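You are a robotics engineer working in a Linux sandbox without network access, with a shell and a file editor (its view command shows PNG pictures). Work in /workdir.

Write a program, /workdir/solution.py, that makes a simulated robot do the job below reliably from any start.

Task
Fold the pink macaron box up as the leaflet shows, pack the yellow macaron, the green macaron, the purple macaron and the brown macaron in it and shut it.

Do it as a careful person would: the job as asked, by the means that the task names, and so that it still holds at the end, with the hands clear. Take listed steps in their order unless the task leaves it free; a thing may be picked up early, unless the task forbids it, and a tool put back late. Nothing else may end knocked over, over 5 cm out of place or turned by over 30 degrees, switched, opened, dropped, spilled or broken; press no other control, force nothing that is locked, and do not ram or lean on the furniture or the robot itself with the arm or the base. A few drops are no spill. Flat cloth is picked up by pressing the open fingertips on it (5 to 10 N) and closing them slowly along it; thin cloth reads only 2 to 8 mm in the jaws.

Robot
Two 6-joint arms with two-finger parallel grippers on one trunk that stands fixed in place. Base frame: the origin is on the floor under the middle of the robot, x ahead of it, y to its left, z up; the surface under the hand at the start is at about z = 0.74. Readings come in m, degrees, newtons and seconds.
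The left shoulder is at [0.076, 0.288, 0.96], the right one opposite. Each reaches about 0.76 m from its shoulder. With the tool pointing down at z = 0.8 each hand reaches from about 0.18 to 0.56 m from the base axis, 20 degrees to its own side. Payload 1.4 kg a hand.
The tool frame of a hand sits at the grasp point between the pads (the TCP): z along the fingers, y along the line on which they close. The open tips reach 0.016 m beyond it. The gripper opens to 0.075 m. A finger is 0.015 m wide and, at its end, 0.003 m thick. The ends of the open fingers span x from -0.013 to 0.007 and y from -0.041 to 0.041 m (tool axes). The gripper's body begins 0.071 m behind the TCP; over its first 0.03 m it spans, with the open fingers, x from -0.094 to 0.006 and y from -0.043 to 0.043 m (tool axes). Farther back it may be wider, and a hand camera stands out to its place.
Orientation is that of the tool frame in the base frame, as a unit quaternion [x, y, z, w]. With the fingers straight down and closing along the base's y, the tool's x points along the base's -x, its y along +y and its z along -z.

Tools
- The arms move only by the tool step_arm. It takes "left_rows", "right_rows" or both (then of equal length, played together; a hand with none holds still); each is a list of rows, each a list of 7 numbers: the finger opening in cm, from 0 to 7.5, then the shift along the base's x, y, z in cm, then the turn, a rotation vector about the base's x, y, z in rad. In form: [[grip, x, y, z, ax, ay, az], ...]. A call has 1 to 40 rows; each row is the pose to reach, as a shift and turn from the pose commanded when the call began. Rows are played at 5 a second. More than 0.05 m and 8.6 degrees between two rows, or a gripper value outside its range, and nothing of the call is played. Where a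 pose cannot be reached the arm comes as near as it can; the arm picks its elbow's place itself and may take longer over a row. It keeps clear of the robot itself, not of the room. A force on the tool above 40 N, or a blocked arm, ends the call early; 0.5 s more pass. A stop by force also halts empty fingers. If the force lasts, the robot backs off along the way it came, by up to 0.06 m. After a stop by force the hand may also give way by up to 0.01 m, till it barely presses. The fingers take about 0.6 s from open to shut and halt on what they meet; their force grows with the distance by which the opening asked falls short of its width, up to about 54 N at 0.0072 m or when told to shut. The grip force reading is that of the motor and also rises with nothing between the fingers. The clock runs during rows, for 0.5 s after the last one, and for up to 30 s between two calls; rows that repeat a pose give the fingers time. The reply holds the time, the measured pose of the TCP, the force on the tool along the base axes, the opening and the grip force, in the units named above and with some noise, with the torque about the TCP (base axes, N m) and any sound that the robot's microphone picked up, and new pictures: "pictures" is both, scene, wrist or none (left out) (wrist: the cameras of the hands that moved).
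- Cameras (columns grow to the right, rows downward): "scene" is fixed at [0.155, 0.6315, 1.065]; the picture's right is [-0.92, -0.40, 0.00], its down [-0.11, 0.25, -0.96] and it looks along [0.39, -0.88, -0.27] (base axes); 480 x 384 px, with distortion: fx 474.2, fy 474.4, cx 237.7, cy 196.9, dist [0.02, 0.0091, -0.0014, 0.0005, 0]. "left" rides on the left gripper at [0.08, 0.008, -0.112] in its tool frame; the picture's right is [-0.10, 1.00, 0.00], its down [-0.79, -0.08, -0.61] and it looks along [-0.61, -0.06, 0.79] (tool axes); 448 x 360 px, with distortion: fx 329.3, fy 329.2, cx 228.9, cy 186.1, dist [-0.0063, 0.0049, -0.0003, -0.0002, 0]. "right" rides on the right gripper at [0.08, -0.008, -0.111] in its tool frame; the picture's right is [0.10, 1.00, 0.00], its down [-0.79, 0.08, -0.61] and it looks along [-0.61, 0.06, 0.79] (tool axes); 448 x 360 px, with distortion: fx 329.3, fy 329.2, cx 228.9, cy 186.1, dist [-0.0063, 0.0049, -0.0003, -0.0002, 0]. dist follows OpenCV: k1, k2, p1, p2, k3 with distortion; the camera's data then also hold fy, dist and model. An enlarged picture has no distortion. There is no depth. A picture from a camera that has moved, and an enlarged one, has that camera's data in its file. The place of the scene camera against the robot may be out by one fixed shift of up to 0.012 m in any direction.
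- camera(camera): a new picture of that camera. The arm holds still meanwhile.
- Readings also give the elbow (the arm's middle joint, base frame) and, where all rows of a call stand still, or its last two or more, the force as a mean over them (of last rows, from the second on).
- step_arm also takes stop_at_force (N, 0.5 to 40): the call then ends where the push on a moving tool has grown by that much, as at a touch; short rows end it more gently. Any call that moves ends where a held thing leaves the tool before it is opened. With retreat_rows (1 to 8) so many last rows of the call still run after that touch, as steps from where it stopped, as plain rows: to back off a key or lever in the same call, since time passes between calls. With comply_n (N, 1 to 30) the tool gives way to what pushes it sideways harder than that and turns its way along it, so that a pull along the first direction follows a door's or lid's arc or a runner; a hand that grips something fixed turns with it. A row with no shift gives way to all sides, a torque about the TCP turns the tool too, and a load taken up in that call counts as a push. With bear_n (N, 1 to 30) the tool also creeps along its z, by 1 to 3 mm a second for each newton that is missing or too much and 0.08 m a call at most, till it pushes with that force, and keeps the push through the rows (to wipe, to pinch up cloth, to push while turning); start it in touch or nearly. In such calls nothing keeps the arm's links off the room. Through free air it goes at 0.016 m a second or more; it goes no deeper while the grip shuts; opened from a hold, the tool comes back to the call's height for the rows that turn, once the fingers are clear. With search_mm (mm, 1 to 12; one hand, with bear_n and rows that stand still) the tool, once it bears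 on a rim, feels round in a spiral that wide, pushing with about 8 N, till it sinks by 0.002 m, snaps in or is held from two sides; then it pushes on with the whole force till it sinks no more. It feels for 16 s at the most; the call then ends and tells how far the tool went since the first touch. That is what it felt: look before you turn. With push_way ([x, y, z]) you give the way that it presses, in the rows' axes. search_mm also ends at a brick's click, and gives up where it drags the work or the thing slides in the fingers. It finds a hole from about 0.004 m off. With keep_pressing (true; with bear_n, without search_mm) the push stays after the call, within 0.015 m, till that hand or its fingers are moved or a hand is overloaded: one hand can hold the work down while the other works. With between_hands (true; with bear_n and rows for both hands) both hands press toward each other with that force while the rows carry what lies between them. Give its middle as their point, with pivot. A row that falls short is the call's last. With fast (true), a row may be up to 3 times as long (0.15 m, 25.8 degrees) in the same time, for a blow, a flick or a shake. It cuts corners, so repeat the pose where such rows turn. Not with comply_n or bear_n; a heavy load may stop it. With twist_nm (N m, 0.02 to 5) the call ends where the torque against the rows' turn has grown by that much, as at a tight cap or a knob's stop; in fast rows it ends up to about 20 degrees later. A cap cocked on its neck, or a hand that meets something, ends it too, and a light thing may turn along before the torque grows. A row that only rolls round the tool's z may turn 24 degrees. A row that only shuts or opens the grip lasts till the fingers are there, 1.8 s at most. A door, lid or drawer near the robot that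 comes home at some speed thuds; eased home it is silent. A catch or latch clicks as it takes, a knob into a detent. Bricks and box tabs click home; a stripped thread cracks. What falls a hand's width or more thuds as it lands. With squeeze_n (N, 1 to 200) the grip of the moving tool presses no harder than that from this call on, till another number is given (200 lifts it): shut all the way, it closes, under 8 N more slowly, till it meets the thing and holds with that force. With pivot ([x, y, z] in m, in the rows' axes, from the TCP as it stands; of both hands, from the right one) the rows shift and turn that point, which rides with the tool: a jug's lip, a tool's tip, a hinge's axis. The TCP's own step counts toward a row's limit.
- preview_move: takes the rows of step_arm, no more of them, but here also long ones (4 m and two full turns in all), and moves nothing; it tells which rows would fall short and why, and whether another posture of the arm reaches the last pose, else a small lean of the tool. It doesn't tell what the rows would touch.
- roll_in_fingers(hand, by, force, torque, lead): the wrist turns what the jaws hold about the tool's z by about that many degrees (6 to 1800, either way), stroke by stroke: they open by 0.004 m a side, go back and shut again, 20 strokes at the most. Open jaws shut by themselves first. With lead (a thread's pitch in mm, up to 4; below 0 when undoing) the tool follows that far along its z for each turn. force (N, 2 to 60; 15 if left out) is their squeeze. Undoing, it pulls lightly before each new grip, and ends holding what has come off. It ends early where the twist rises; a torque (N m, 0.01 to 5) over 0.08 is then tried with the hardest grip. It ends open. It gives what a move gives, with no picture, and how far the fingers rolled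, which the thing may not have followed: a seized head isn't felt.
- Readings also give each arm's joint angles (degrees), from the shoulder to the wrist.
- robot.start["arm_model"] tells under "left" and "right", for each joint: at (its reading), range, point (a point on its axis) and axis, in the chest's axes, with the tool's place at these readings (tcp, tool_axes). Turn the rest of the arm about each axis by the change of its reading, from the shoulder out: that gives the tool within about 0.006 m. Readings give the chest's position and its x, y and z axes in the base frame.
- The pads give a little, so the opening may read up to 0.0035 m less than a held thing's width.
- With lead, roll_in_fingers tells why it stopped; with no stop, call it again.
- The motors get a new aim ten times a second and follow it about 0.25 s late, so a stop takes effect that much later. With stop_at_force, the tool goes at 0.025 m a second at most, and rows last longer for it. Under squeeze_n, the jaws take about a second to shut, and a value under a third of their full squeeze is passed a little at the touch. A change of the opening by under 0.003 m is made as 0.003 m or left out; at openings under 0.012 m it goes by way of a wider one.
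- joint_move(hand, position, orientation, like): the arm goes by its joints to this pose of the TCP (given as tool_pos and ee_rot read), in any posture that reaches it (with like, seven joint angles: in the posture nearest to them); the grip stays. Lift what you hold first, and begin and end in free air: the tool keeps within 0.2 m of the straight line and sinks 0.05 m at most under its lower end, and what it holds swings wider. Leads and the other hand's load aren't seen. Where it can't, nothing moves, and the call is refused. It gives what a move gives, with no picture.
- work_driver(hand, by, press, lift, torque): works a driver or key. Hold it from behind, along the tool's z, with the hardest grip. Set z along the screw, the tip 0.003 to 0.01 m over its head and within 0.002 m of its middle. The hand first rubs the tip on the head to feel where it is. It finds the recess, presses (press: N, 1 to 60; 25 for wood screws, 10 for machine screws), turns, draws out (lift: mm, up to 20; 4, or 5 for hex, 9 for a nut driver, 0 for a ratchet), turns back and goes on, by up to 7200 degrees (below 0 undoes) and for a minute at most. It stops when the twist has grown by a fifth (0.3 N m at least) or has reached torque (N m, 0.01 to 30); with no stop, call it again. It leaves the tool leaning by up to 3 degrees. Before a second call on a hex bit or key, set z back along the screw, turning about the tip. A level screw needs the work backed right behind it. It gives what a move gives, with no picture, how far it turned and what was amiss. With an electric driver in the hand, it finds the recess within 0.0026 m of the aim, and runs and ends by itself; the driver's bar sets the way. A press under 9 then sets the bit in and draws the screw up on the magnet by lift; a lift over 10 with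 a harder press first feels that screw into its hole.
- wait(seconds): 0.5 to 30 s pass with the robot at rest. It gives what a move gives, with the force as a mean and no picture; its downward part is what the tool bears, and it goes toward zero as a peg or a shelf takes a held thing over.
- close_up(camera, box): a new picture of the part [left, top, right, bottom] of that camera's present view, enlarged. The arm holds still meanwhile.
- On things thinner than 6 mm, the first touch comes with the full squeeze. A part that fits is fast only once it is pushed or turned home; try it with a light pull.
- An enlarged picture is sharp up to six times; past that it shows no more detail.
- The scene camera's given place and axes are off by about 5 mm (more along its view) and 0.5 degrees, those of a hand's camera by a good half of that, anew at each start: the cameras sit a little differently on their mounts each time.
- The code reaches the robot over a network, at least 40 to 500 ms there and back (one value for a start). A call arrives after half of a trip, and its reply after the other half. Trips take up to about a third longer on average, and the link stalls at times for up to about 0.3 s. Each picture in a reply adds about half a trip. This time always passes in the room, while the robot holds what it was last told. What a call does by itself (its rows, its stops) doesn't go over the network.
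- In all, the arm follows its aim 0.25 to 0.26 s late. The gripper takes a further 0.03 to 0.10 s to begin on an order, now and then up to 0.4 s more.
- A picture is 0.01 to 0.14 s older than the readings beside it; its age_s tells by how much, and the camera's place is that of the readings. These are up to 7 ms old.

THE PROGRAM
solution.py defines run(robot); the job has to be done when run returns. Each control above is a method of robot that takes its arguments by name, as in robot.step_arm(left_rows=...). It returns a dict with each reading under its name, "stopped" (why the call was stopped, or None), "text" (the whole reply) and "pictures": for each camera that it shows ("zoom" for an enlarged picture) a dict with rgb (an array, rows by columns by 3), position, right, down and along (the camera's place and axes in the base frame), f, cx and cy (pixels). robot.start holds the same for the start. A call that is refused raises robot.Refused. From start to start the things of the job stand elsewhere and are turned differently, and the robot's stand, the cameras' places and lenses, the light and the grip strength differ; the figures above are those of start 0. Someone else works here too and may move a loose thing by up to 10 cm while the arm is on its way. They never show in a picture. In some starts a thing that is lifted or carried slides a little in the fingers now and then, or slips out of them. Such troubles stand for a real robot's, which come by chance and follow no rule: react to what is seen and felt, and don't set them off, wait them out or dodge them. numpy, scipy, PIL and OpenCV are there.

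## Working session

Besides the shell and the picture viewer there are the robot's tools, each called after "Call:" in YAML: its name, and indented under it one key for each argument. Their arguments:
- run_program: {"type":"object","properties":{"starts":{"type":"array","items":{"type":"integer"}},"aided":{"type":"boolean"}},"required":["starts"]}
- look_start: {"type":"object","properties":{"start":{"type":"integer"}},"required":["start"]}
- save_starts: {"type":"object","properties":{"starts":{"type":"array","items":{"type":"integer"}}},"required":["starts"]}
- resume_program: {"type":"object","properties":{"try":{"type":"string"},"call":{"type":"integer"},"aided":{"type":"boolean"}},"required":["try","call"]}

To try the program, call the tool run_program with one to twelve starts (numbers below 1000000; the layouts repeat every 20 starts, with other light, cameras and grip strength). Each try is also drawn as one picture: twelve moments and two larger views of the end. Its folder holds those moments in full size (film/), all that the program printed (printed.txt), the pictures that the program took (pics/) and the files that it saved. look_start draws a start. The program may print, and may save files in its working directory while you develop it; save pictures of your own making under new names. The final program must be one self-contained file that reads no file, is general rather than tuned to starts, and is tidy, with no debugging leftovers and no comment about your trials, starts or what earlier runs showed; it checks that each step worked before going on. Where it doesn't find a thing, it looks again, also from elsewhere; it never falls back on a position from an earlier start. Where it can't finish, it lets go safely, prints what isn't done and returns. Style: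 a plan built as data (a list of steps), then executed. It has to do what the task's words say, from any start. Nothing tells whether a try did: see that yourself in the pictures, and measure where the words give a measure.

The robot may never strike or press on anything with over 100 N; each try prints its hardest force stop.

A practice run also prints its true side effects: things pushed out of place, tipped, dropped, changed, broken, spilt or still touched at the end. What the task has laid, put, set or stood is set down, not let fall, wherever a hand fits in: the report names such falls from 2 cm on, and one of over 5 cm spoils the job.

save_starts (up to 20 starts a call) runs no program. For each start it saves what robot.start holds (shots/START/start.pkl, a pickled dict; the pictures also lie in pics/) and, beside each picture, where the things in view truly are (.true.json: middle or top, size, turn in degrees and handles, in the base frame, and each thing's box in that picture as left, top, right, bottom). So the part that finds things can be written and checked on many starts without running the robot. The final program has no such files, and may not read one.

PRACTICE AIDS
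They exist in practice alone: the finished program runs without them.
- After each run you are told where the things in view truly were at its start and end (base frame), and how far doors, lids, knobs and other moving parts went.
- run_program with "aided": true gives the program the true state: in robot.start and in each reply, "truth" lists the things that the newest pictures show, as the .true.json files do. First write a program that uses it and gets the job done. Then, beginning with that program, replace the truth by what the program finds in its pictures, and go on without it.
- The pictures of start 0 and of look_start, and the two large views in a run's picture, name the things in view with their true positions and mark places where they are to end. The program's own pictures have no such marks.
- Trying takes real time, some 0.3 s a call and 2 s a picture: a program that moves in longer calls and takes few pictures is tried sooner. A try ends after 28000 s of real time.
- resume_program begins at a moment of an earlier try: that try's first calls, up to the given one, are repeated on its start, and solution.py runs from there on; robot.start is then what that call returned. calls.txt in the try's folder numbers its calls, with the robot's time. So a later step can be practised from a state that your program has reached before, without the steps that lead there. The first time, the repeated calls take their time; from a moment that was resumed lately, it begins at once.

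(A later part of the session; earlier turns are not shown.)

```bash
cd /workdir; sed -n 1,520p solution.py
```

```text
"""Folds the pink macaron box, packs the four macarons and shuts it.

Lengths are in mm and angles in degrees; joint angles alone are in radians.
The world frame is the robot's base frame, raised to the table's top.
The box frame (u, v, z) lies under the middle of the box's floor: u points away
from the robot, v toward the front wall. A frame is a pair (origin, axes).
"""
import re
from collections import namedtuple
from contextlib import suppress
from functools import partial
from itertools import product

import cv2
import numpy as np
from scipy.ndimage import map_coordinates
from scipy.optimize import least_squares
from scipy.spatial.transform import Rotation

X, Y, Z = np.eye(3)
ORIGIN = np.zeros(3)
WORLD = (ORIGIN, np.eye(3))
DOWN = np.diag([-1., 1., -1.])
TABLE = 740.


class Trouble(Exception):
    """A step did not go as it should."""


# ---------------------------------------------------------------- geometry

def vec(*values):
    return np.array(values, float)


def cos_sin(angle):
    return np.cos(np.radians(angle)), np.sin(np.radians(angle))


def unit(vector, least=1e-9):
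    return vector / max(np.linalg.norm(vector), least)


def cross(a, b):
    return a[..., [1, 2, 0]] * b[..., [2, 0, 1]] - a[..., [2, 0, 1]] * b[..., [1, 2, 0]]


def exp_turn(radians):
    return cv2.Rodrigues(np.asarray(radians, float))[0]


def log_turn(axes):
    if np.trace(axes) < 2.9999:
        return cv2.Rodrigues(axes)[0].ravel()
    return (axes - axes.T)[[2, 0, 1], [1, 2, 0]] / 2


def turn(degrees):
    """The rotation by a rotation vector in degrees."""
    return exp_turn(np.radians(degrees))


def squared(axes):
    """The rotation nearest to a rounded matrix."""
    left, _, right = np.linalg.svd(np.array(axes, float))
    return left @ right


def compose(*frames):
    origin, axes = WORLD
    for shift, rotation in frames:
        origin, axes = origin + axes @ shift, axes @ rotation
    return origin, axes


def inverse(frame):
    return -frame[1].T @ frame[0], frame[1].T


def about(point, rotation):
    return point - rotation @ point, rotation


def placed(x, y, yaw=0):
    return vec(x, y, 0), turn(yaw * Z)


def lean(yaw, to_u=0, to_v=0):
    """Tool axes: fingers down, turned by yaw, the wrist leaning toward +u and +v."""
    return turn([-to_v, to_u, 0]) @ turn(yaw * Z) @ DOWN


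# ---------------------------------------------------------------- the arms

JOINTS = [0, 1, 3, 4, 5, 6]
LINK_MASSES = vec(0, 1.47, .98, .47, .4, .65)
USUAL_TORQUES = vec(0, 8, 4.7, 0, 0, 0)
SERVO_GIVE = 1 / vec(350, 350, 300, 25, 22, 12)
SERVO_LAG = np.radians([.08, .28, .16, .46, .43, .55])
JOINT_FRICTION = vec(.49, 0, .84, .2, .165, .115)
TORQUE_NOISE = vec(.4, .6, .6, .15, .13, .1)
FINGERTIP = vec(0, 0, 16)

# An arm's errors: joint offsets, sag per N m, shift and tilt of its base, shift and tilt of its camera.
OFFSET, SAG, BASE_SHIFT, BASE_TILT, CAMERA_SHIFT, CAMERA_TILT = (
    slice(0, 6), slice(6, 12), slice(12, 15), slice(15, 18), slice(18, 21), slice(21, 24))
USUAL_ERRORS = np.r_[np.zeros(6), 0, .05, 0, .55, 1.35, 0, np.zeros(12)]
ERROR_SPREAD = np.r_[1.5, 1.5, 1.5, 4, 4, 4, 1e-3, .05, .05, .25, .4, 1e-3,
                     10, 10, 6, .8, .8, .5, 2.5, 2.5, 2.5, .35, .35, .35]


class Chain:
    """An arm's kinematics as its motors read them."""

    def __init__(self, model, chest):
        self.rest = np.radians(np.array(model['at'])[JOINTS])
        self.limits = np.radians(np.array(model['range'])[JOINTS] + (1, -1)).T
        self.points = (np.array(model['point'])[JOINTS] + chest) * 1000
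        self.axes = np.array(model['axis'])[JOINTS]
        self.axes /= np.linalg.norm(self.axes, axis=1)[:, None]
        self.tool = (np.array(model['tcp']) + chest) * 1000, squared(np.array(model['tool_axes']).T)

    def forward(self, q):
        """The tool's place and axes, and a point and the direction of each joint's axis."""
        shift, rotation = WORLD
        points, axes = [], []
        for point, axis, angle in zip(self.points, self.axes, q - self.rest):
            points.append(rotation @ point + shift)
            axes.append(rotation @ axis)
            step = exp_turn(axis * angle)
            shift, rotation = shift + rotation @ (point - step @ point), rotation @ step
        return rotation @ self.tool[0] + shift, rotation @ self.tool[1], np.array(points), np.array(axes)

    def solve(self, place, rotation, q, limits=(-np.inf, np.inf)):
        """The joint angles for a pose; where a joint is at its limit, the place counts more than the turn."""
        for _ in range(40):
            now, turned, points, axes = self.forward(q)
            miss = np.r_[place - now, 40 * log_turn(rotation @ turned.T)]
            jacobian = np.vstack([cross(axes, now - points).T, 40 * axes.T])
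            for _ in range(2):
                step = np.linalg.solve(jacobian.T @ jacobian + .1 * np.eye(6), jacobian.T @ miss)
                jacobian = jacobian * ~np.where(step > 0, q >= limits[1], q <= limits[0])
            q = np.clip(q + step * min(1, .4 / max(abs(step).max(), 1e-9)), *limits)
            if abs(step).max() < 1e-3:
                break
        return q

    def gravity(self, q):
        """The torques of the arm's own weight about its joints."""
        _, rotation, p, axes = self.forward(q)
        centres = np.array([p[0], *(p[1:4] + p[2:5]) / 2, p[5], p[5] + 30 * rotation[:, 2]])
        masses = np.cumsum(LINK_MASSES[::-1])[::-1]
        levers = np.cumsum((LINK_MASSES[:, None] * centres)[::-1], 0)[::-1] - masses[:, None] * p
        return (cross(levers, -9.81e-3 * Z) * axes).sum(1)


class Arm:
    """One arm: its errors, its readings and its last command.

    Poses are those of the point `tip` of the tool, in the frame `frame`.
    """

    def __init__(self, name, start):
        self.name = name
        self.side = 1 if name == 'left' else -1
        self.chain = Chain(start['arm_model'][name], np.array(start['chest position']))
        self.errors = USUAL_ERRORS.copy()
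        self.frame, self.tip = WORLD, FINGERTIP
        self.read(start)
        self.mount = compose(inverse(self.chain.forward(self.q)[:2]), camera_frame(start['pictures'][name]))
        self.white = np.ones(3)
        self.grip = self.width
        self.settle(self.q)

    def read(self, reply):
        def reading(key):
            return np.array(reply[f'{self.name}_{key}'], float)
        self.q = self.chain.solve(reading('tool_pos') * 1000, Rotation.from_quat(reading('ee_rot')).as_matrix(),
                                  np.radians(reading('joint angles')[JOINTS]))
        self.force = reading('mean force' if f'{self.name}_mean force' in reply else 'force')
        self.moment = reading('moment')
        self.width = float(reading('grip_width')) * 1000

    def settle(self, q, sure=False):
        """Notes that the arm is now commanded to stay at q; after a stop, that is known only roughly."""
        self.aim = self.sent = q
        self.sure = sure
        self.way, self.push = np.zeros(6), ORIGIN

    def bend(self, errors, torques):
        return np.radians(errors[OFFSET] + errors[SAG] * (torques - USUAL_TORQUES))

    def base(self, errors):
        """The frame of the readings, in the world."""
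        return compose((errors[BASE_SHIFT] - TABLE * Z, np.eye(3)),
                       about(self.chain.points[0], turn(errors[BASE_TILT])))

    def tool(self, q, errors=None, torques=None):
        """Where the tool truly is in the world."""
        errors = self.errors if errors is None else errors
        torques = self.chain.gravity(q) if torques is None else torques
        return compose(self.base(errors), self.chain.forward(q + self.bend(errors, torques))[:2])

    def lens(self, errors):
        """Where the camera truly is in the tool's frame."""
        return compose(self.mount, (errors[CAMERA_SHIFT], turn(errors[CAMERA_TILT])))

    def pose(self, q):
        place, axes = compose(inverse(self.frame), self.tool(q))
        return place + axes @ self.tip, axes

    def at(self):
        return self.pose(self.q)[0]

    def aimed(self):
        return self.pose(self.aim)[0]

    def solve(self, place, axes, q):
        """The readings at which the tip truly has this pose."""
        goal = compose(inverse(self.base(self.errors)), self.frame, (place - axes @ self.tip, axes))
        bend = self.bend(self.errors, self.chain.gravity(q))
        true = self.chain.solve(*goal, q + bend, self.chain.limits + bend)
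        return true - self.bend(self.errors, self.chain.gravity(true - bend))

    def levers(self, q):
        """Joint torques per newton at the tip."""
        place, rotation, points, axes = self.chain.forward(q)
        return cross(axes, place + rotation @ self.tip - points) @ self.base(self.errors)[1].T @ self.frame[1] / 1000

    def give(self, q, push):
        """How far the joints yield when the tip pushes with this force."""
        return (SERVO_GIVE + abs(np.radians(self.errors[SAG]))) * (self.levers(q) @ push)

    def torques(self):
        place, _, points, axes = self.chain.forward(self.q)
        return -(cross(axes, place - points) @ self.force / 1000 + axes @ self.moment)

    def felt(self):
        """The force with which the tip pushes, and where the tip then is."""
        levers = self.levers(self.q)
        push = np.linalg.lstsq(levers / TORQUE_NOISE[:, None],
                               (self.torques() - JOINT_FRICTION * self.way) / TORQUE_NOISE, rcond=None)[0]
        return push, self.pose(self.q - abs(np.radians(self.errors[SAG])) * (levers @ push))[0]

    def route(self, stops, step, angle):
        """Joint commands along stops (place, axes, opening, push); what a stop leaves out stays, but for the push."""
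        rows = []
        q, way, grip, push = self.aim, self.way, self.grip, self.push
        place, axes = self.pose(q)
        for stop in stops:
            to_place, to_axes, to_grip, to_push = (
                old if new is None else np.array(new, float)
                for old, new in zip((place, axes, grip, ORIGIN), (*stop, None, None, None)))
            swing = log_turn(to_axes @ axes.T)
            count = max(1, int(np.ceil(max(np.linalg.norm(to_place - place) / step,
                                           np.degrees(np.linalg.norm(swing)) / angle,
                                           np.linalg.norm(to_push - push) / 4) - .01)))
            for k in np.arange(1, count + 1) / count:
                last, q = q, self.solve(place + (to_place - place) * k, exp_turn(swing * k) @ axes, q)
                way = np.clip(way + (q - last) / np.radians(.04), -1, 1)
                force = push + (to_push - push) * k
                rows.append(dict(aim=q, way=way, push=force, grip=float(grip + (to_grip - grip) * k),
                                 sent=np.clip(q + SERVO_LAG * way + self.give(q, force), *self.chain.limits)))
            place, axes, grip, push = to_place, to_axes, to_grip, to_push
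        return rows

    def row_count(self, first, second):
        """Into how many rows the way between two commands has to be cut."""
        (a, a_axes), (b, b_axes) = self.chain.forward(first)[:2], self.chain.forward(second)[:2]
        swing = np.degrees(np.linalg.norm(log_turn(b_axes @ a_axes.T)))
        return int(np.ceil(max(np.linalg.norm(b - a) / 46, swing / 8.2, 1)))

    def encode(self, rows):
        """Rows as step_arm takes them."""
        place, axes = self.chain.forward(self.sent)[:2]
        poses = [self.chain.forward(row['sent'])[:2] for row in rows]
        return [[float(np.clip(row['grip'], 0, 75)) / 10, *((p - place) / 10).tolist(), *log_turn(r @ axes.T).tolist()]
                for row, (p, r) in zip(rows, poses)]


class Hands:
    """Moves the two arms and takes their pictures."""

    def __init__(self, robot):
        self.robot = robot
        self.left, self.right = self.arms = Arm('left', robot.start), Arm('right', robot.start)
        self.heard = ''

    def other(self, arm):
        return self.right if arm is self.left else self.left

    def call(self, control, **arguments):
        try:
            reply = getattr(self.robot, control)(**arguments)
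        except self.robot.Refused as refusal:
            raise Trouble(f'the robot refused: {refusal}') from refusal
        if 'left_tool_pos' in reply:
            for arm in self.arms:
                arm.read(reply)
        self.heard += ''.join(re.findall(r'heard:.*', reply['text']))
        return reply

    def move(self, arm, *stops, **options):
        self.move_both({arm: stops}, **options)

    def move_both(self, stops, step=25, angle=7, hold=1, **options):
        """Leads each arm along its stops, with at most `step` and `angle` to a row."""
        routes = {arm: arm.route(its_stops, step, angle) for arm, its_stops in stops.items()}
        length = max(map(len, routes.values())) + hold
        rows = {arm: [] for arm in routes}
        for i in range(length):
            ends = {arm: (rows[arm][-1]['sent'] if i else arm.sent, route[min(i, len(route) - 1)])
                    for arm, route in routes.items()}
            count = max(arm.row_count(first, row['sent']) for arm, (first, row) in ends.items())
            for arm, (first, row) in ends.items():
                rows[arm] += blend(first, row, count)
        self.play(rows, options)

    def play(self, rows, options):
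        restarts = 0
        while any(rows.values()):
            reply = self.call('step_arm', **{f'{arm.name}_rows': arm.encode(rows[arm][:40]) for arm in rows}, **options)
            if reply['stopped']:
                for arm in self.arms:
                    arm.settle(arm.q)
                restarts += 1
                if 'left the tool' not in reply['text'] or restarts > 3:
                    raise Trouble(f"the move was stopped: {reply['stopped']}")
                done = int(re.search(r'stopped in row (\d+)', reply['text']).group(1)) - 1
                rows = {arm: blend(arm.q, rows[arm][done], 4) + rows[arm][done + 1:] for arm in rows}
                continue
            for arm in rows:
                vars(arm).update(rows[arm][:40][-1])
            if 'short' in reply['text']:
                for arm in rows:
                    arm.settle(arm.q)
                raise Trouble('a pose was out of reach')
            rows = {arm: rows[arm][40:] for arm in rows}

    def reaches(self, arm, *stops):
        """Whether the robot would let an arm follow these stops, as the other one stands."""
        rows = arm.encode(arm.route(stops, 45, 8)[-40:])
        return 'short by' not in self.call('preview_move', **{f'{arm.name}_rows': rows})['text']

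    def swing(self, arm, place, axes):
        """Moves an arm by its joints through free air; this also makes its command exactly known."""
        q = arm.solve(np.array(place, float), axes, arm.q)
        place, axes = arm.chain.forward(q)[:2]
        self.call('joint_move', hand=arm.name, position=(place / 1000).tolist(),
                  orientation=Rotation.from_matrix(axes).as_quat().tolist(),
                  like=np.insert(np.degrees(q), 2, 0).tolist())
        arm.settle(q, sure=True)

    def picture(self, arm):
        return dict(self.call('camera', camera=arm.name)['pictures'][arm.name], q=arm.q)

    def look(self, arm):
        return View(arm, self.picture(arm))


def blend(first, row, count):
    return [dict(row, sent=first + (row['sent'] - first) * k / count) for k in range(1, count + 1)]


def camera_frame(picture):
    return np.array(picture['position']) * 1000, squared(np.c_[picture['right'], picture['down'], picture['along']])


# ---------------------------------------------------------------- the card

class Panel:
    """A flat part of the card, with the crease that joins it to its parent."""

    def __init__(self, parent, crease, outward, corners, cut):
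        self.parent, self.crease, self.axis = parent, vec(*crease, 1.5), vec(outward[1], -outward[0], 0)
        self.corners = np.c_[np.array(corners, float), np.full(len(corners), 1.5)]
        sides = np.roll(self.corners, -1, 0) - self.corners
        lengths = np.linalg.norm(sides, axis=1)
        self.normals = cross(sides, Z) / lengths[:, None]
        self.normals *= np.sign(self.normals[0] @ (self.corners[0] - self.corners.mean(0)))
        self.reach = (self.normals * self.corners).sum(1)
        marks = [(i, along) for i, length in enumerate(lengths) if length > 9
                 for along in np.linspace(3, length - 3, max(2, int(length / 4))) / length]
        self.marks = np.array([self.corners[i] + along * sides[i] for i, along in marks])
        self.mark_normals = self.normals[[i for i, _ in marks]]
        self.mark_cut = np.array([cut[i] == 'x' for i, _ in marks])


def card_panels():
    """The blank; 'x' marks an edge that is cut, '-' one that is creased."""
    def band(width, v, end_width, end_v):
        return [(-width, v), (width, v), (end_width, end_v), (-end_width, end_v)]
    panels = {
        'floor': Panel(None, (0, 0), (0, 1), band(71.5, -76.5, 71.5, 76.5), '----'),
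        'front': Panel('floor', (0, 76.5), (0, 1), band(71.5, 76.5, 71.5, 124.6), '-x-x'),
        'ridge': Panel('front', (0, 124.6), (0, 1), band(68, 124.6, 68, 131.4), '----'),
        'inner': Panel('ridge', (0, 131.4), (0, 1), band(68, 131.4, 64.5, 176), '-x-x'),
        'back': Panel('floor', (0, -76.5), (0, -1), band(71.5, -76.5, 71.5, -124.7), '-x-x'),
        'lid': Panel('back', (0, -124.7), (0, -1), band(67.3, -124.7, 67.3, -267.8), '----'),
        'flap': Panel('lid', (0, -267.8), (0, -1), band(61.5, -267.8, 50.5, -307.5), '-xxx')}
    for side, s in (('far', 1), ('near', -1)):
        def flipped(corners, t=1):
            return [(s * u, t * v) for u, v in corners]
        panels[side] = Panel('floor', (s * 71.5, 0), (s, 0),
                             flipped([(71.5, -73), (119.5, -73), (119.5, 73), (71.5, 73)]), '-x--')
        for end, t in (('front', 1), ('back', -1)):
            panels[f'{side} {end} ear'] = Panel(side, (0, t * 73), (0, t), flipped(
                [(74.5, 73), (118, 73), (118, 113), (107, 131), (74.5, 131)], t), '-xxxx')
        panels[f'{side} wing'] = Panel('lid', (s * 67.2, 0), (s, 0), flipped(
            [(67.3, -132.5), (79, -137.5), (90, -147), (99, -160), (106, -175), (106, -246), (67.3, -262)]), 'xxxxxx-')
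        panels[f'{side} tab'] = Panel('inner', (0, 176), (0, 1), flipped(
            [(22, 176), (55, 176), (54, 179), (23, 179)]), '--x-')
    return panels


PANELS = card_panels()


def box_frame(state):
    """A state holds the box's x, y and yaw, the angle of each crease, and z, roll and pitch where it is lifted."""
    return (vec(state['x'], state['y'], state.get('z', 0)),
            turn(state['yaw'] * Z) @ turn([state.get('roll', 0), state.get('pitch', 0), 0]))


def on_table(state):
    return {key: value for key, value in state.items() if key not in ('z', 'roll', 'pitch')}


def panel_frames(state, frame=WORLD):
    frames = {None: frame}
    for name, panel in PANELS.items():
        frames[name] = frames[panel.parent]
        if state.get(name):
            frames[name] = compose(frames[name], about(panel.crease, turn(state[name] * panel.axis)))
    del frames[None]
    return frames


# ---------------------------------------------------------------- seeing

PINK = vec(1, -1.55, .55)


def white_of(pictures):
    """The table's colour in these pictures of one camera."""
    pixels = np.vstack([cv2.GaussianBlur(p['rgb'].astype('f4'), (0, 0), 1.5)[::4, ::4].reshape(-1, 3)
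                        for p in pictures])
    light = pixels.mean(1)
    bright = (pixels.max(1) < 250) & (light > .6 * np.percentile(light, 95))
    colours = pixels[bright] / light[bright, None]
    pink = colours @ PINK
    return np.median(colours[abs(pink - np.percentile(pink, 15)) < .05], 0)


def balanced(rgb, white):
    """Colours as they would be with a white table; a channel that has run over is made good from the others."""
    over = rgb.transpose(2, 0, 1) > 252
    red, green, blue = channels = (rgb / white).astype('f4').transpose(2, 0, 1)
    green = np.where(over[1], channels.max(0), green)
    blue = np.where(over[2], np.max([blue, green, green + (red - green) / 2], 0), blue)
    red = np.where(over[0], np.max([red, green, green + (blue - green) * 2], 0), red)
    return np.dstack([red, green, blue])


class View:
    """A picture of a hand's camera, with the camera's true place."""
    SHRINK = 4

    def __init__(self, arm, picture):
        self.arm, self.picture = arm, picture
        self.q = arm.chain.solve(*compose(camera_frame(picture), inverse(arm.mount)), picture['q'])
        self.torques = arm.chain.gravity(self.q)
        self.renew()
        rgb = cv2.GaussianBlur(balanced(picture['rgb'], arm.white), (0, 0), .6)
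        self.light, self.pink = rgb.mean(2), rgb @ PINK
        smooth = cv2.GaussianBlur(rgb, (0, 0), .9)
        self.colour = smooth / (smooth.mean(2, keepdims=True) + 5)
        unglared = smooth / (np.minimum(smooth.mean(2, keepdims=True), 190) + 5)
        red, green, blue = unglared.transpose(2, 0, 1)
        self.card = (unglared @ PINK > .2) & (red > blue + .08) & (blue > green - .06)
        self.level = np.percentile(np.where(self.card, self.light / .7, self.light), 88)
        self.dark = (self.light < .42 * self.level) & ~self.card
        votes = np.where(self.card, 1, np.where(self.dark, 0, -1)).astype('f4')
        self.votes = cv2.resize(votes, None, fx=1 / self.SHRINK, fy=1 / self.SHRINK, interpolation=cv2.INTER_AREA)

    def renew(self):
        self.camera = self.camera_with(self.arm.errors)

    def camera_with(self, errors):
        return compose(self.arm.tool(self.q, errors, self.torques), self.arm.lens(errors))

    def pixels(self, points):
        """Pixels of points given in the camera's frame."""
        lens = self.picture
        flat = np.clip(points[..., :2] / np.maximum(points[..., 2:], 10), -3, 3)
        x, y = flat[..., 0], flat[..., 1]
        k1, k2, p1, p2, _ = lens.get('dist', np.zeros(5))
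        r = np.minimum(x * x + y * y, 1.5)
        gain = 1 + r * (k1 + r * k2)
        x, y = x * gain + 2 * p1 * x * y + p2 * (r + 2 * x * x), y * gain + p1 * (r + 2 * y * y) + 2 * p2 * x * y
        return np.stack([lens['cx'] + lens['f'] * x, lens['cy'] + lens.get('fy', lens['f']) * y], -1)

    def project(self, points):
        return self.pixels((points - self.camera[0]) @ self.camera[1])

    def rays(self, pixels):
        lens = self.picture
        return np.c_[(pixels - (lens['cx'], lens['cy'])) / lens['f'], np.ones(len(pixels))] @ self.camera[1].T

    def ground(self, pixels, height):
        """The points at this height that the pixels show."""
        rays = self.rays(pixels)
        return self.camera[0] + rays * (height - self.camera[0][2]) / rays[:, 2:]

    def cover(self, corners):
        """A small mask of the card, from the corners of all its panels in the world."""
        points = np.round(((self.project(corners) + .5) / self.SHRINK - .5) * 8).astype('i4')
        mask = np.zeros(self.votes.shape, 'u1')
        for polygon in CORNER_SLICES:
```

Call:
run_program:
  starts: [100,101,102]

```text
start 100: the program ran to its end; ended at 1232 s after 693 calls; force stops 0; side effects: none; picture: runs/102_start100/film.png
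truly, at the start (base frame, m): pink macaron box middle [0.342, -0.054, 0.741], turned -162.0 degrees; macaron middle [0.543, 0.09, 0.757], turned 91.0 degrees; pink macaron box inside top [0.343, -0.055, 0.743], turned -162.0 degrees; macaron middle [0.544, 0.01, 0.757], turned 131.0 degrees; macaron middle [0.544, -0.07, 0.757], turned 171.0 degrees; macaron middle [0.545, -0.15, 0.757], turned -149.0 degrees; pink macaron box back wall middle [0.373, -0.15, 0.741], turned to -0.0 degrees (shut 90.0, open 0.0); pink macaron box inner wall middle [0.295, 0.094, 0.741], turned to 0.0 degrees (shut 90.0, open 0.0); pink macaron box wall top middle [0.303, 0.068, 0.741], turned to -0.0 degrees (shut 90.0, open 0.0); pink macaron box right back ear middle [0.282, -0.178, 0.741], turned to 0.0 degrees (shut 90.0, open 0.0); pink macaron box lid middle [0.402, -0.241, 0.741], turned to 0.0 degrees (shut 90.0, open 0.0); pink macaron box front wall middle [0.312, 0.042, 0.741], turned to -0.0 degrees (shut 90.0, open 0.0); pink macaron box right lid wing middle [0.322, -0.269, 0.741], turned to 0.0 degrees (shut 90.0, open 0.0); pink macaron box left front ear middle [0.402, 0.073, 0.741], turned to -0.0 degrees (shut 90.0, open 0.0); pink macaron box left back ear middle [0.464, -0.12, 0.741], turned to 0.0 degrees (shut 90.0, open 0.0); pink macaron box left lid wing middle [0.484, -0.217, 0.741], turned to 0.0 degrees (shut 90.0, open 0.0)
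truly, at the end (base frame, m): pink macaron box middle [0.349, 0.07, 0.741], turned -180.0 degrees; pink macaron box inside top [0.349, 0.068, 0.743], turned -180.0 degrees; pink macaron box wall top middle [0.349, 0.143, 0.789], turned to 91.4 degrees (shut 90.0, open 0.0); pink macaron box front wall middle [0.349, 0.146, 0.766], turned to 89.4 degrees (shut 90.0, open 0.0); pink macaron box right front ear middle [0.307, 0.143, 0.766], turned to 89.6 degrees (shut 90.0, open 0.0); pink macaron box inner wall middle [0.349, 0.139, 0.766], turned to 87.7 degrees (shut 90.0, open 0.0); pink macaron box lid flap middle [0.349, 0.135, 0.763], turned to 84.6 degrees (shut 90.0, open 0.0); pink macaron box lid middle [0.349, 0.063, 0.786], turned to 95.0 degrees (shut 90.0, open 0.0); pink macaron box right side middle [0.277, 0.069, 0.766], turned to 89.7 degrees (shut 90.0, open 0.0); pink macaron box right lid wing middle [0.284, 0.065, 0.768], turned to 94.9 degrees (shut 90.0, open 0.0); pink macaron box left lid wing middle [0.414, 0.065, 0.768], turned to 96.7 degrees (shut 90.0, open 0.0); pink macaron box left side middle [0.421, 0.07, 0.766], turned to 89.7 degrees (shut 90.0, open 0.0); pink macaron box back wall middle [0.349, -0.008, 0.766], turned to 87.6 degrees (shut 90.0, open 0.0); pink macaron box right back ear middle [0.305, -0.004, 0.766], turned to 89.4 degrees (shut 90.0, open 0.0); beaded ring middle [0.33, 0.345, 0.745], turned -90.0 degrees; ribbed ring middle [0.425, 0.345, 0.747], turned -90.0 degrees
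truly, parts that move: pink macaron box back wall turns from 90 (shut) to 0 (open) degrees: -0 at the start, -1.4 to 90.5 on the way, 87.6 at the end; pink macaron box inner wall turns from 90 (shut) to 0 (open) degrees: 0 at the start, -3.7 to 111 on the way, 87.7 at the end; pink macaron box wall top turns from 90 (shut) to 0 (open) degrees: -0 at the start, -0 to 98 on the way, 91.4 at the end; pink macaron box right back ear turns from 90 (shut) to 0 (open) degrees: 0 at the start, -76.1 to 167.2 on the way, 89.4 at the end; pink macaron box lid turns from 90 (shut) to 0 (open) degrees: 0 at the start, -0.4 to 95 on the way, 95 at the end; pink macaron box front wall turns from 90 (shut) to 0 (open) degrees: -0 at the start, -0.1 to 90.6 on the way, 89.4 at the end; pink macaron box right lid wing turns from 90 (shut) to 0 (open) degrees: 0 at the start, 0 to 172 on the way, 94.9 at the end; pink macaron box left front ear turns from 90 (shut) to 0 (open) degrees: -0 at the start, -74 to 165.1 on the way, 89.6 at the end
The box is folded, packed and shut.

start 101: the program ran to its end; ended at 1789 s after 957 calls; force stops 2, the hardest at 40 N; side effects: none; picture: runs/102_start101/film.png
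truly, at the start (base frame, m): pink macaron box middle [0.269, -0.062, 0.741], turned 170.0 degrees; macaron middle [0.442, 0.027, 0.757], turned 91.0 degrees; pink macaron box inside top [0.268, -0.064, 0.743], turned 170.0 degrees; macaron middle [0.444, -0.053, 0.757], turned 131.0 degrees; macaron middle [0.445, -0.133, 0.757], turned 171.0 degrees; macaron middle [0.446, -0.213, 0.757], turned -149.0 degrees; pink macaron box wall top middle [0.292, 0.064, 0.741], turned to -0.0 degrees (shut 90.0, open 0.0); pink macaron box front wall middle [0.287, 0.037, 0.741], turned to -0.0 degrees (shut 90.0, open 0.0); pink macaron box inner wall middle [0.297, 0.09, 0.741], turned to 0.0 degrees (shut 90.0, open 0.0); pink macaron box left lid wing middle [0.317, -0.274, 0.741], turned to 0.0 degrees (shut 90.0, open 0.0); pink macaron box left back ear middle [0.345, -0.178, 0.741], turned to 0.0 degrees (shut 90.0, open 0.0); pink macaron box lid middle [0.234, -0.256, 0.741], turned to 0.0 degrees (shut 90.0, open 0.0); pink macaron box left front ear middle [0.381, 0.021, 0.741], turned to -0.0 degrees (shut 90.0, open 0.0); pink macaron box back wall middle [0.251, -0.162, 0.741], turned to -0.0 degrees (shut 90.0, open 0.0); pink macaron box lid flap middle [0.217, -0.345, 0.741], turned to 0.0 degrees (shut 90.0, open 0.0); pink macaron box left side middle [0.363, -0.08, 0.741], turned to -0.0 degrees (shut 90.0, open 0.0)
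truly, at the end (base frame, m): pink macaron box middle [0.323, 0.074, 0.741], turned 179.0 degrees; pink macaron box inside top [0.323, 0.072, 0.743], turned 179.0 degrees; pink macaron box wall top middle [0.324, 0.148, 0.79], turned to 90.4 degrees (shut 90.0, open 0.0); pink macaron box front wall middle [0.324, 0.151, 0.766], turned to 89.4 degrees (shut 90.0, open 0.0); pink macaron box right front ear middle [0.281, 0.148, 0.766], turned to 89.6 degrees (shut 90.0, open 0.0); pink macaron box inner wall middle [0.323, 0.144, 0.766], turned to 88.8 degrees (shut 90.0, open 0.0); pink macaron box lid flap middle [0.323, 0.139, 0.763], turned to 84.6 degrees (shut 90.0, open 0.0); pink macaron box lid middle [0.322, 0.067, 0.786], turned to 95.1 degrees (shut 90.0, open 0.0); ribbed ring middle [0.325, 0.295, 0.747], turned -90.0 degrees; pink macaron box right side middle [0.251, 0.075, 0.766], turned to 89.8 degrees (shut 90.0, open 0.0); pink macaron box right lid wing middle [0.257, 0.07, 0.768], turned to 94.5 degrees (shut 90.0, open 0.0); pink macaron box left lid wing middle [0.388, 0.068, 0.768], turned to 94.9 degrees (shut 90.0, open 0.0); pink macaron box left side middle [0.394, 0.073, 0.766], turned to 89.8 degrees (shut 90.0, open 0.0); roller handle middle [0.42, 0.295, 0.767], turned -90.0 degrees; pink macaron box back wall middle [0.322, -0.004, 0.766], turned to 87.6 degrees (shut 90.0, open 0.0); pink macaron box right back ear middle [0.277, 0.001, 0.766], turned to 89.4 degrees (shut 90.0, open 0.0)
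truly, parts that move: pink macaron box wall top turns from 90 (shut) to 0 (open) degrees: -0 at the start, -0.1 to 103.6 on the way, 90.4 at the end; pink macaron box front wall turns from 90 (shut) to 0 (open) degrees: -0 at the start, -0.1 to 90.5 on the way, 89.4 at the end; pink macaron box inner wall turns from 90 (shut) to 0 (open) degrees: 0 at the start, -2.1 to 110.7 on the way, 88.8 at the end; pink macaron box left lid wing turns from 90 (shut) to 0 (open) degrees: 0 at the start, 0 to 172 on the way, 94.9 at the end; pink macaron box left back ear turns from 90 (shut) to 0 (open) degrees: 0 at the start, -70.8 to 167.9 on the way, 89.4 at the end; pink macaron box lid turns from 90 (shut) to 0 (open) degrees: 0 at the start, -1.7 to 95.1 on the way, 95.1 at the end; pink macaron box left front ear turns from 90 (shut) to 0 (open) degrees: -0 at the start, -65.5 to 167.2 on the way, 89.6 at the end; pink macaron box back wall turns from 90 (shut) to 0 (open) degrees: -0 at the start, -1.4 to 90.5 on the way, 87.6 at the end
fold the far side up: the move was stopped: stopped in row 3 (left hand): the force on the tool passed its limit at 40 N (the readings are from after the stop); the commanded pose is now the measured one
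fold the far side up: the move was stopped: stopped in row 4 (left hand): the force on the tool passed its limit at 40 N (the readings are from after the stop); the commanded pose is now the measured one
The box is folded, packed and shut.

start 102: the program ran to its end; ended at 1298 s after 666 calls; force stops 0; side effects: none; picture: runs/102_start102/film.png
truly, at the start (base frame, m): pink macaron box middle [0.332, -0.008, 0.741], turned -173.0 degrees; macaron middle [0.535, 0.101, 0.757], turned 91.0 degrees; pink macaron box inside top [0.332, -0.009, 0.743], turned -173.0 degrees; macaron middle [0.537, 0.021, 0.757], turned 131.0 degrees; macaron middle [0.538, -0.059, 0.757], turned 171.0 degrees; macaron middle [0.54, -0.139, 0.757], turned -149.0 degrees; pink macaron box lid middle [0.355, -0.203, 0.741], turned to 0.0 degrees (shut 90.0, open 0.0); pink macaron box inner wall middle [0.314, 0.146, 0.741], turned to 0.0 degrees (shut 90.0, open 0.0); pink macaron box wall top middle [0.317, 0.12, 0.741], turned to -0.0 degrees (shut 90.0, open 0.0); pink macaron box back wall middle [0.343, -0.108, 0.741], turned to -0.0 degrees (shut 90.0, open 0.0); pink macaron box left front ear middle [0.415, 0.105, 0.741], turned to -0.0 degrees (shut 90.0, open 0.0); pink macaron box right lid wing middle [0.27, -0.216, 0.741], turned to 0.0 degrees (shut 90.0, open 0.0); pink macaron box front wall middle [0.32, 0.092, 0.741], turned to -0.0 degrees (shut 90.0, open 0.0); pink macaron box left lid wing middle [0.44, -0.196, 0.741], turned to 0.0 degrees (shut 90.0, open 0.0); pink macaron box right back ear middle [0.249, -0.118, 0.741], turned to 0.0 degrees (shut 90.0, open 0.0); pink macaron box lid flap middle [0.365, -0.293, 0.741],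 turned to 0.0 degrees (shut 90.0, open 0.0)
truly, at the end (base frame, m): pink macaron box middle [0.34, 0.081, 0.741], turned 179.0 degrees; pink macaron box wall top middle [0.342, 0.154, 0.789], turned to 90.6 degrees (shut 90.0, open 0.0); pink macaron box front wall middle [0.342, 0.158, 0.766], turned to 89.4 degrees (shut 90.0, open 0.0); pink macaron box inner wall middle [0.342, 0.15, 0.766], turned to 88.6 degrees (shut 90.0, open 0.0); pink macaron box lid flap middle [0.342, 0.146, 0.765], turned to 85.4 degrees (shut 90.0, open 0.0); pink macaron box lid middle [0.34, 0.074, 0.787], turned to 94.3 degrees (shut 90.0, open 0.0); pink macaron box right lid wing middle [0.275, 0.078, 0.769], turned to 96.2 degrees (shut 90.0, open 0.0); pink macaron box right side middle [0.269, 0.082, 0.766], turned to 90.7 degrees (shut 90.0, open 0.0); pink macaron box left lid wing middle [0.405, 0.075, 0.769], turned to 97.1 degrees (shut 90.0, open 0.0); pink macaron box left side middle [0.412, 0.079, 0.766], turned to 89.7 degrees (shut 90.0, open 0.0); pink macaron box back wall middle [0.339, 0.003, 0.766], turned to 87.5 degrees (shut 90.0, open 0.0); beaded ring middle [0.33, 0.345, 0.745], turned -90.0 degrees; pink macaron box right back ear middle [0.295, 0.008, 0.765], turned to 89.5 degrees (shut 90.0, open 0.0); ribbed ring middle [0.425, 0.345, 0.747], turned -90.0 degrees; roller handle middle [0.52, 0.345, 0.767], turned -90.0 degrees; spacer ring middle [0.33, 0.435, 0.745], turned -90.0 degrees
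truly, parts that move: pink macaron box lid turns from 90 (shut) to 0 (open) degrees: 0 at the start, -1.7 to 94.3 on the way, 94.3 at the end; pink macaron box inner wall turns from 90 (shut) to 0 (open) degrees: 0 at the start, -3.2 to 110.2 on the way, 88.6 at the end; pink macaron box wall top turns from 90 (shut) to 0 (open) degrees: -0 at the start, -0 to 98.1 on the way, 90.6 at the end; pink macaron box back wall turns from 90 (shut) to 0 (open) degrees: -0 at the start, -1.4 to 90.6 on the way, 87.5 at the end; pink macaron box left front ear turns from 90 (shut) to 0 (open) degrees: -0 at the start, -69.7 to 167.2 on the way, 89.6 at the end; pink macaron box right lid wing turns from 90 (shut) to 0 (open) degrees: 0 at the start, 0 to 172 on the way, 96.2 at the end; pink macaron box front wall turns from 90 (shut) to 0 (open) degrees: -0 at the start, -0.1 to 90.5 on the way, 89.4 at the end; pink macaron box left lid wing turns from 90 (shut) to 0 (open) degrees: 0 at the start, 0 to 172 on the way, 97.1 at the end
The box is folded, packed and shut.
```

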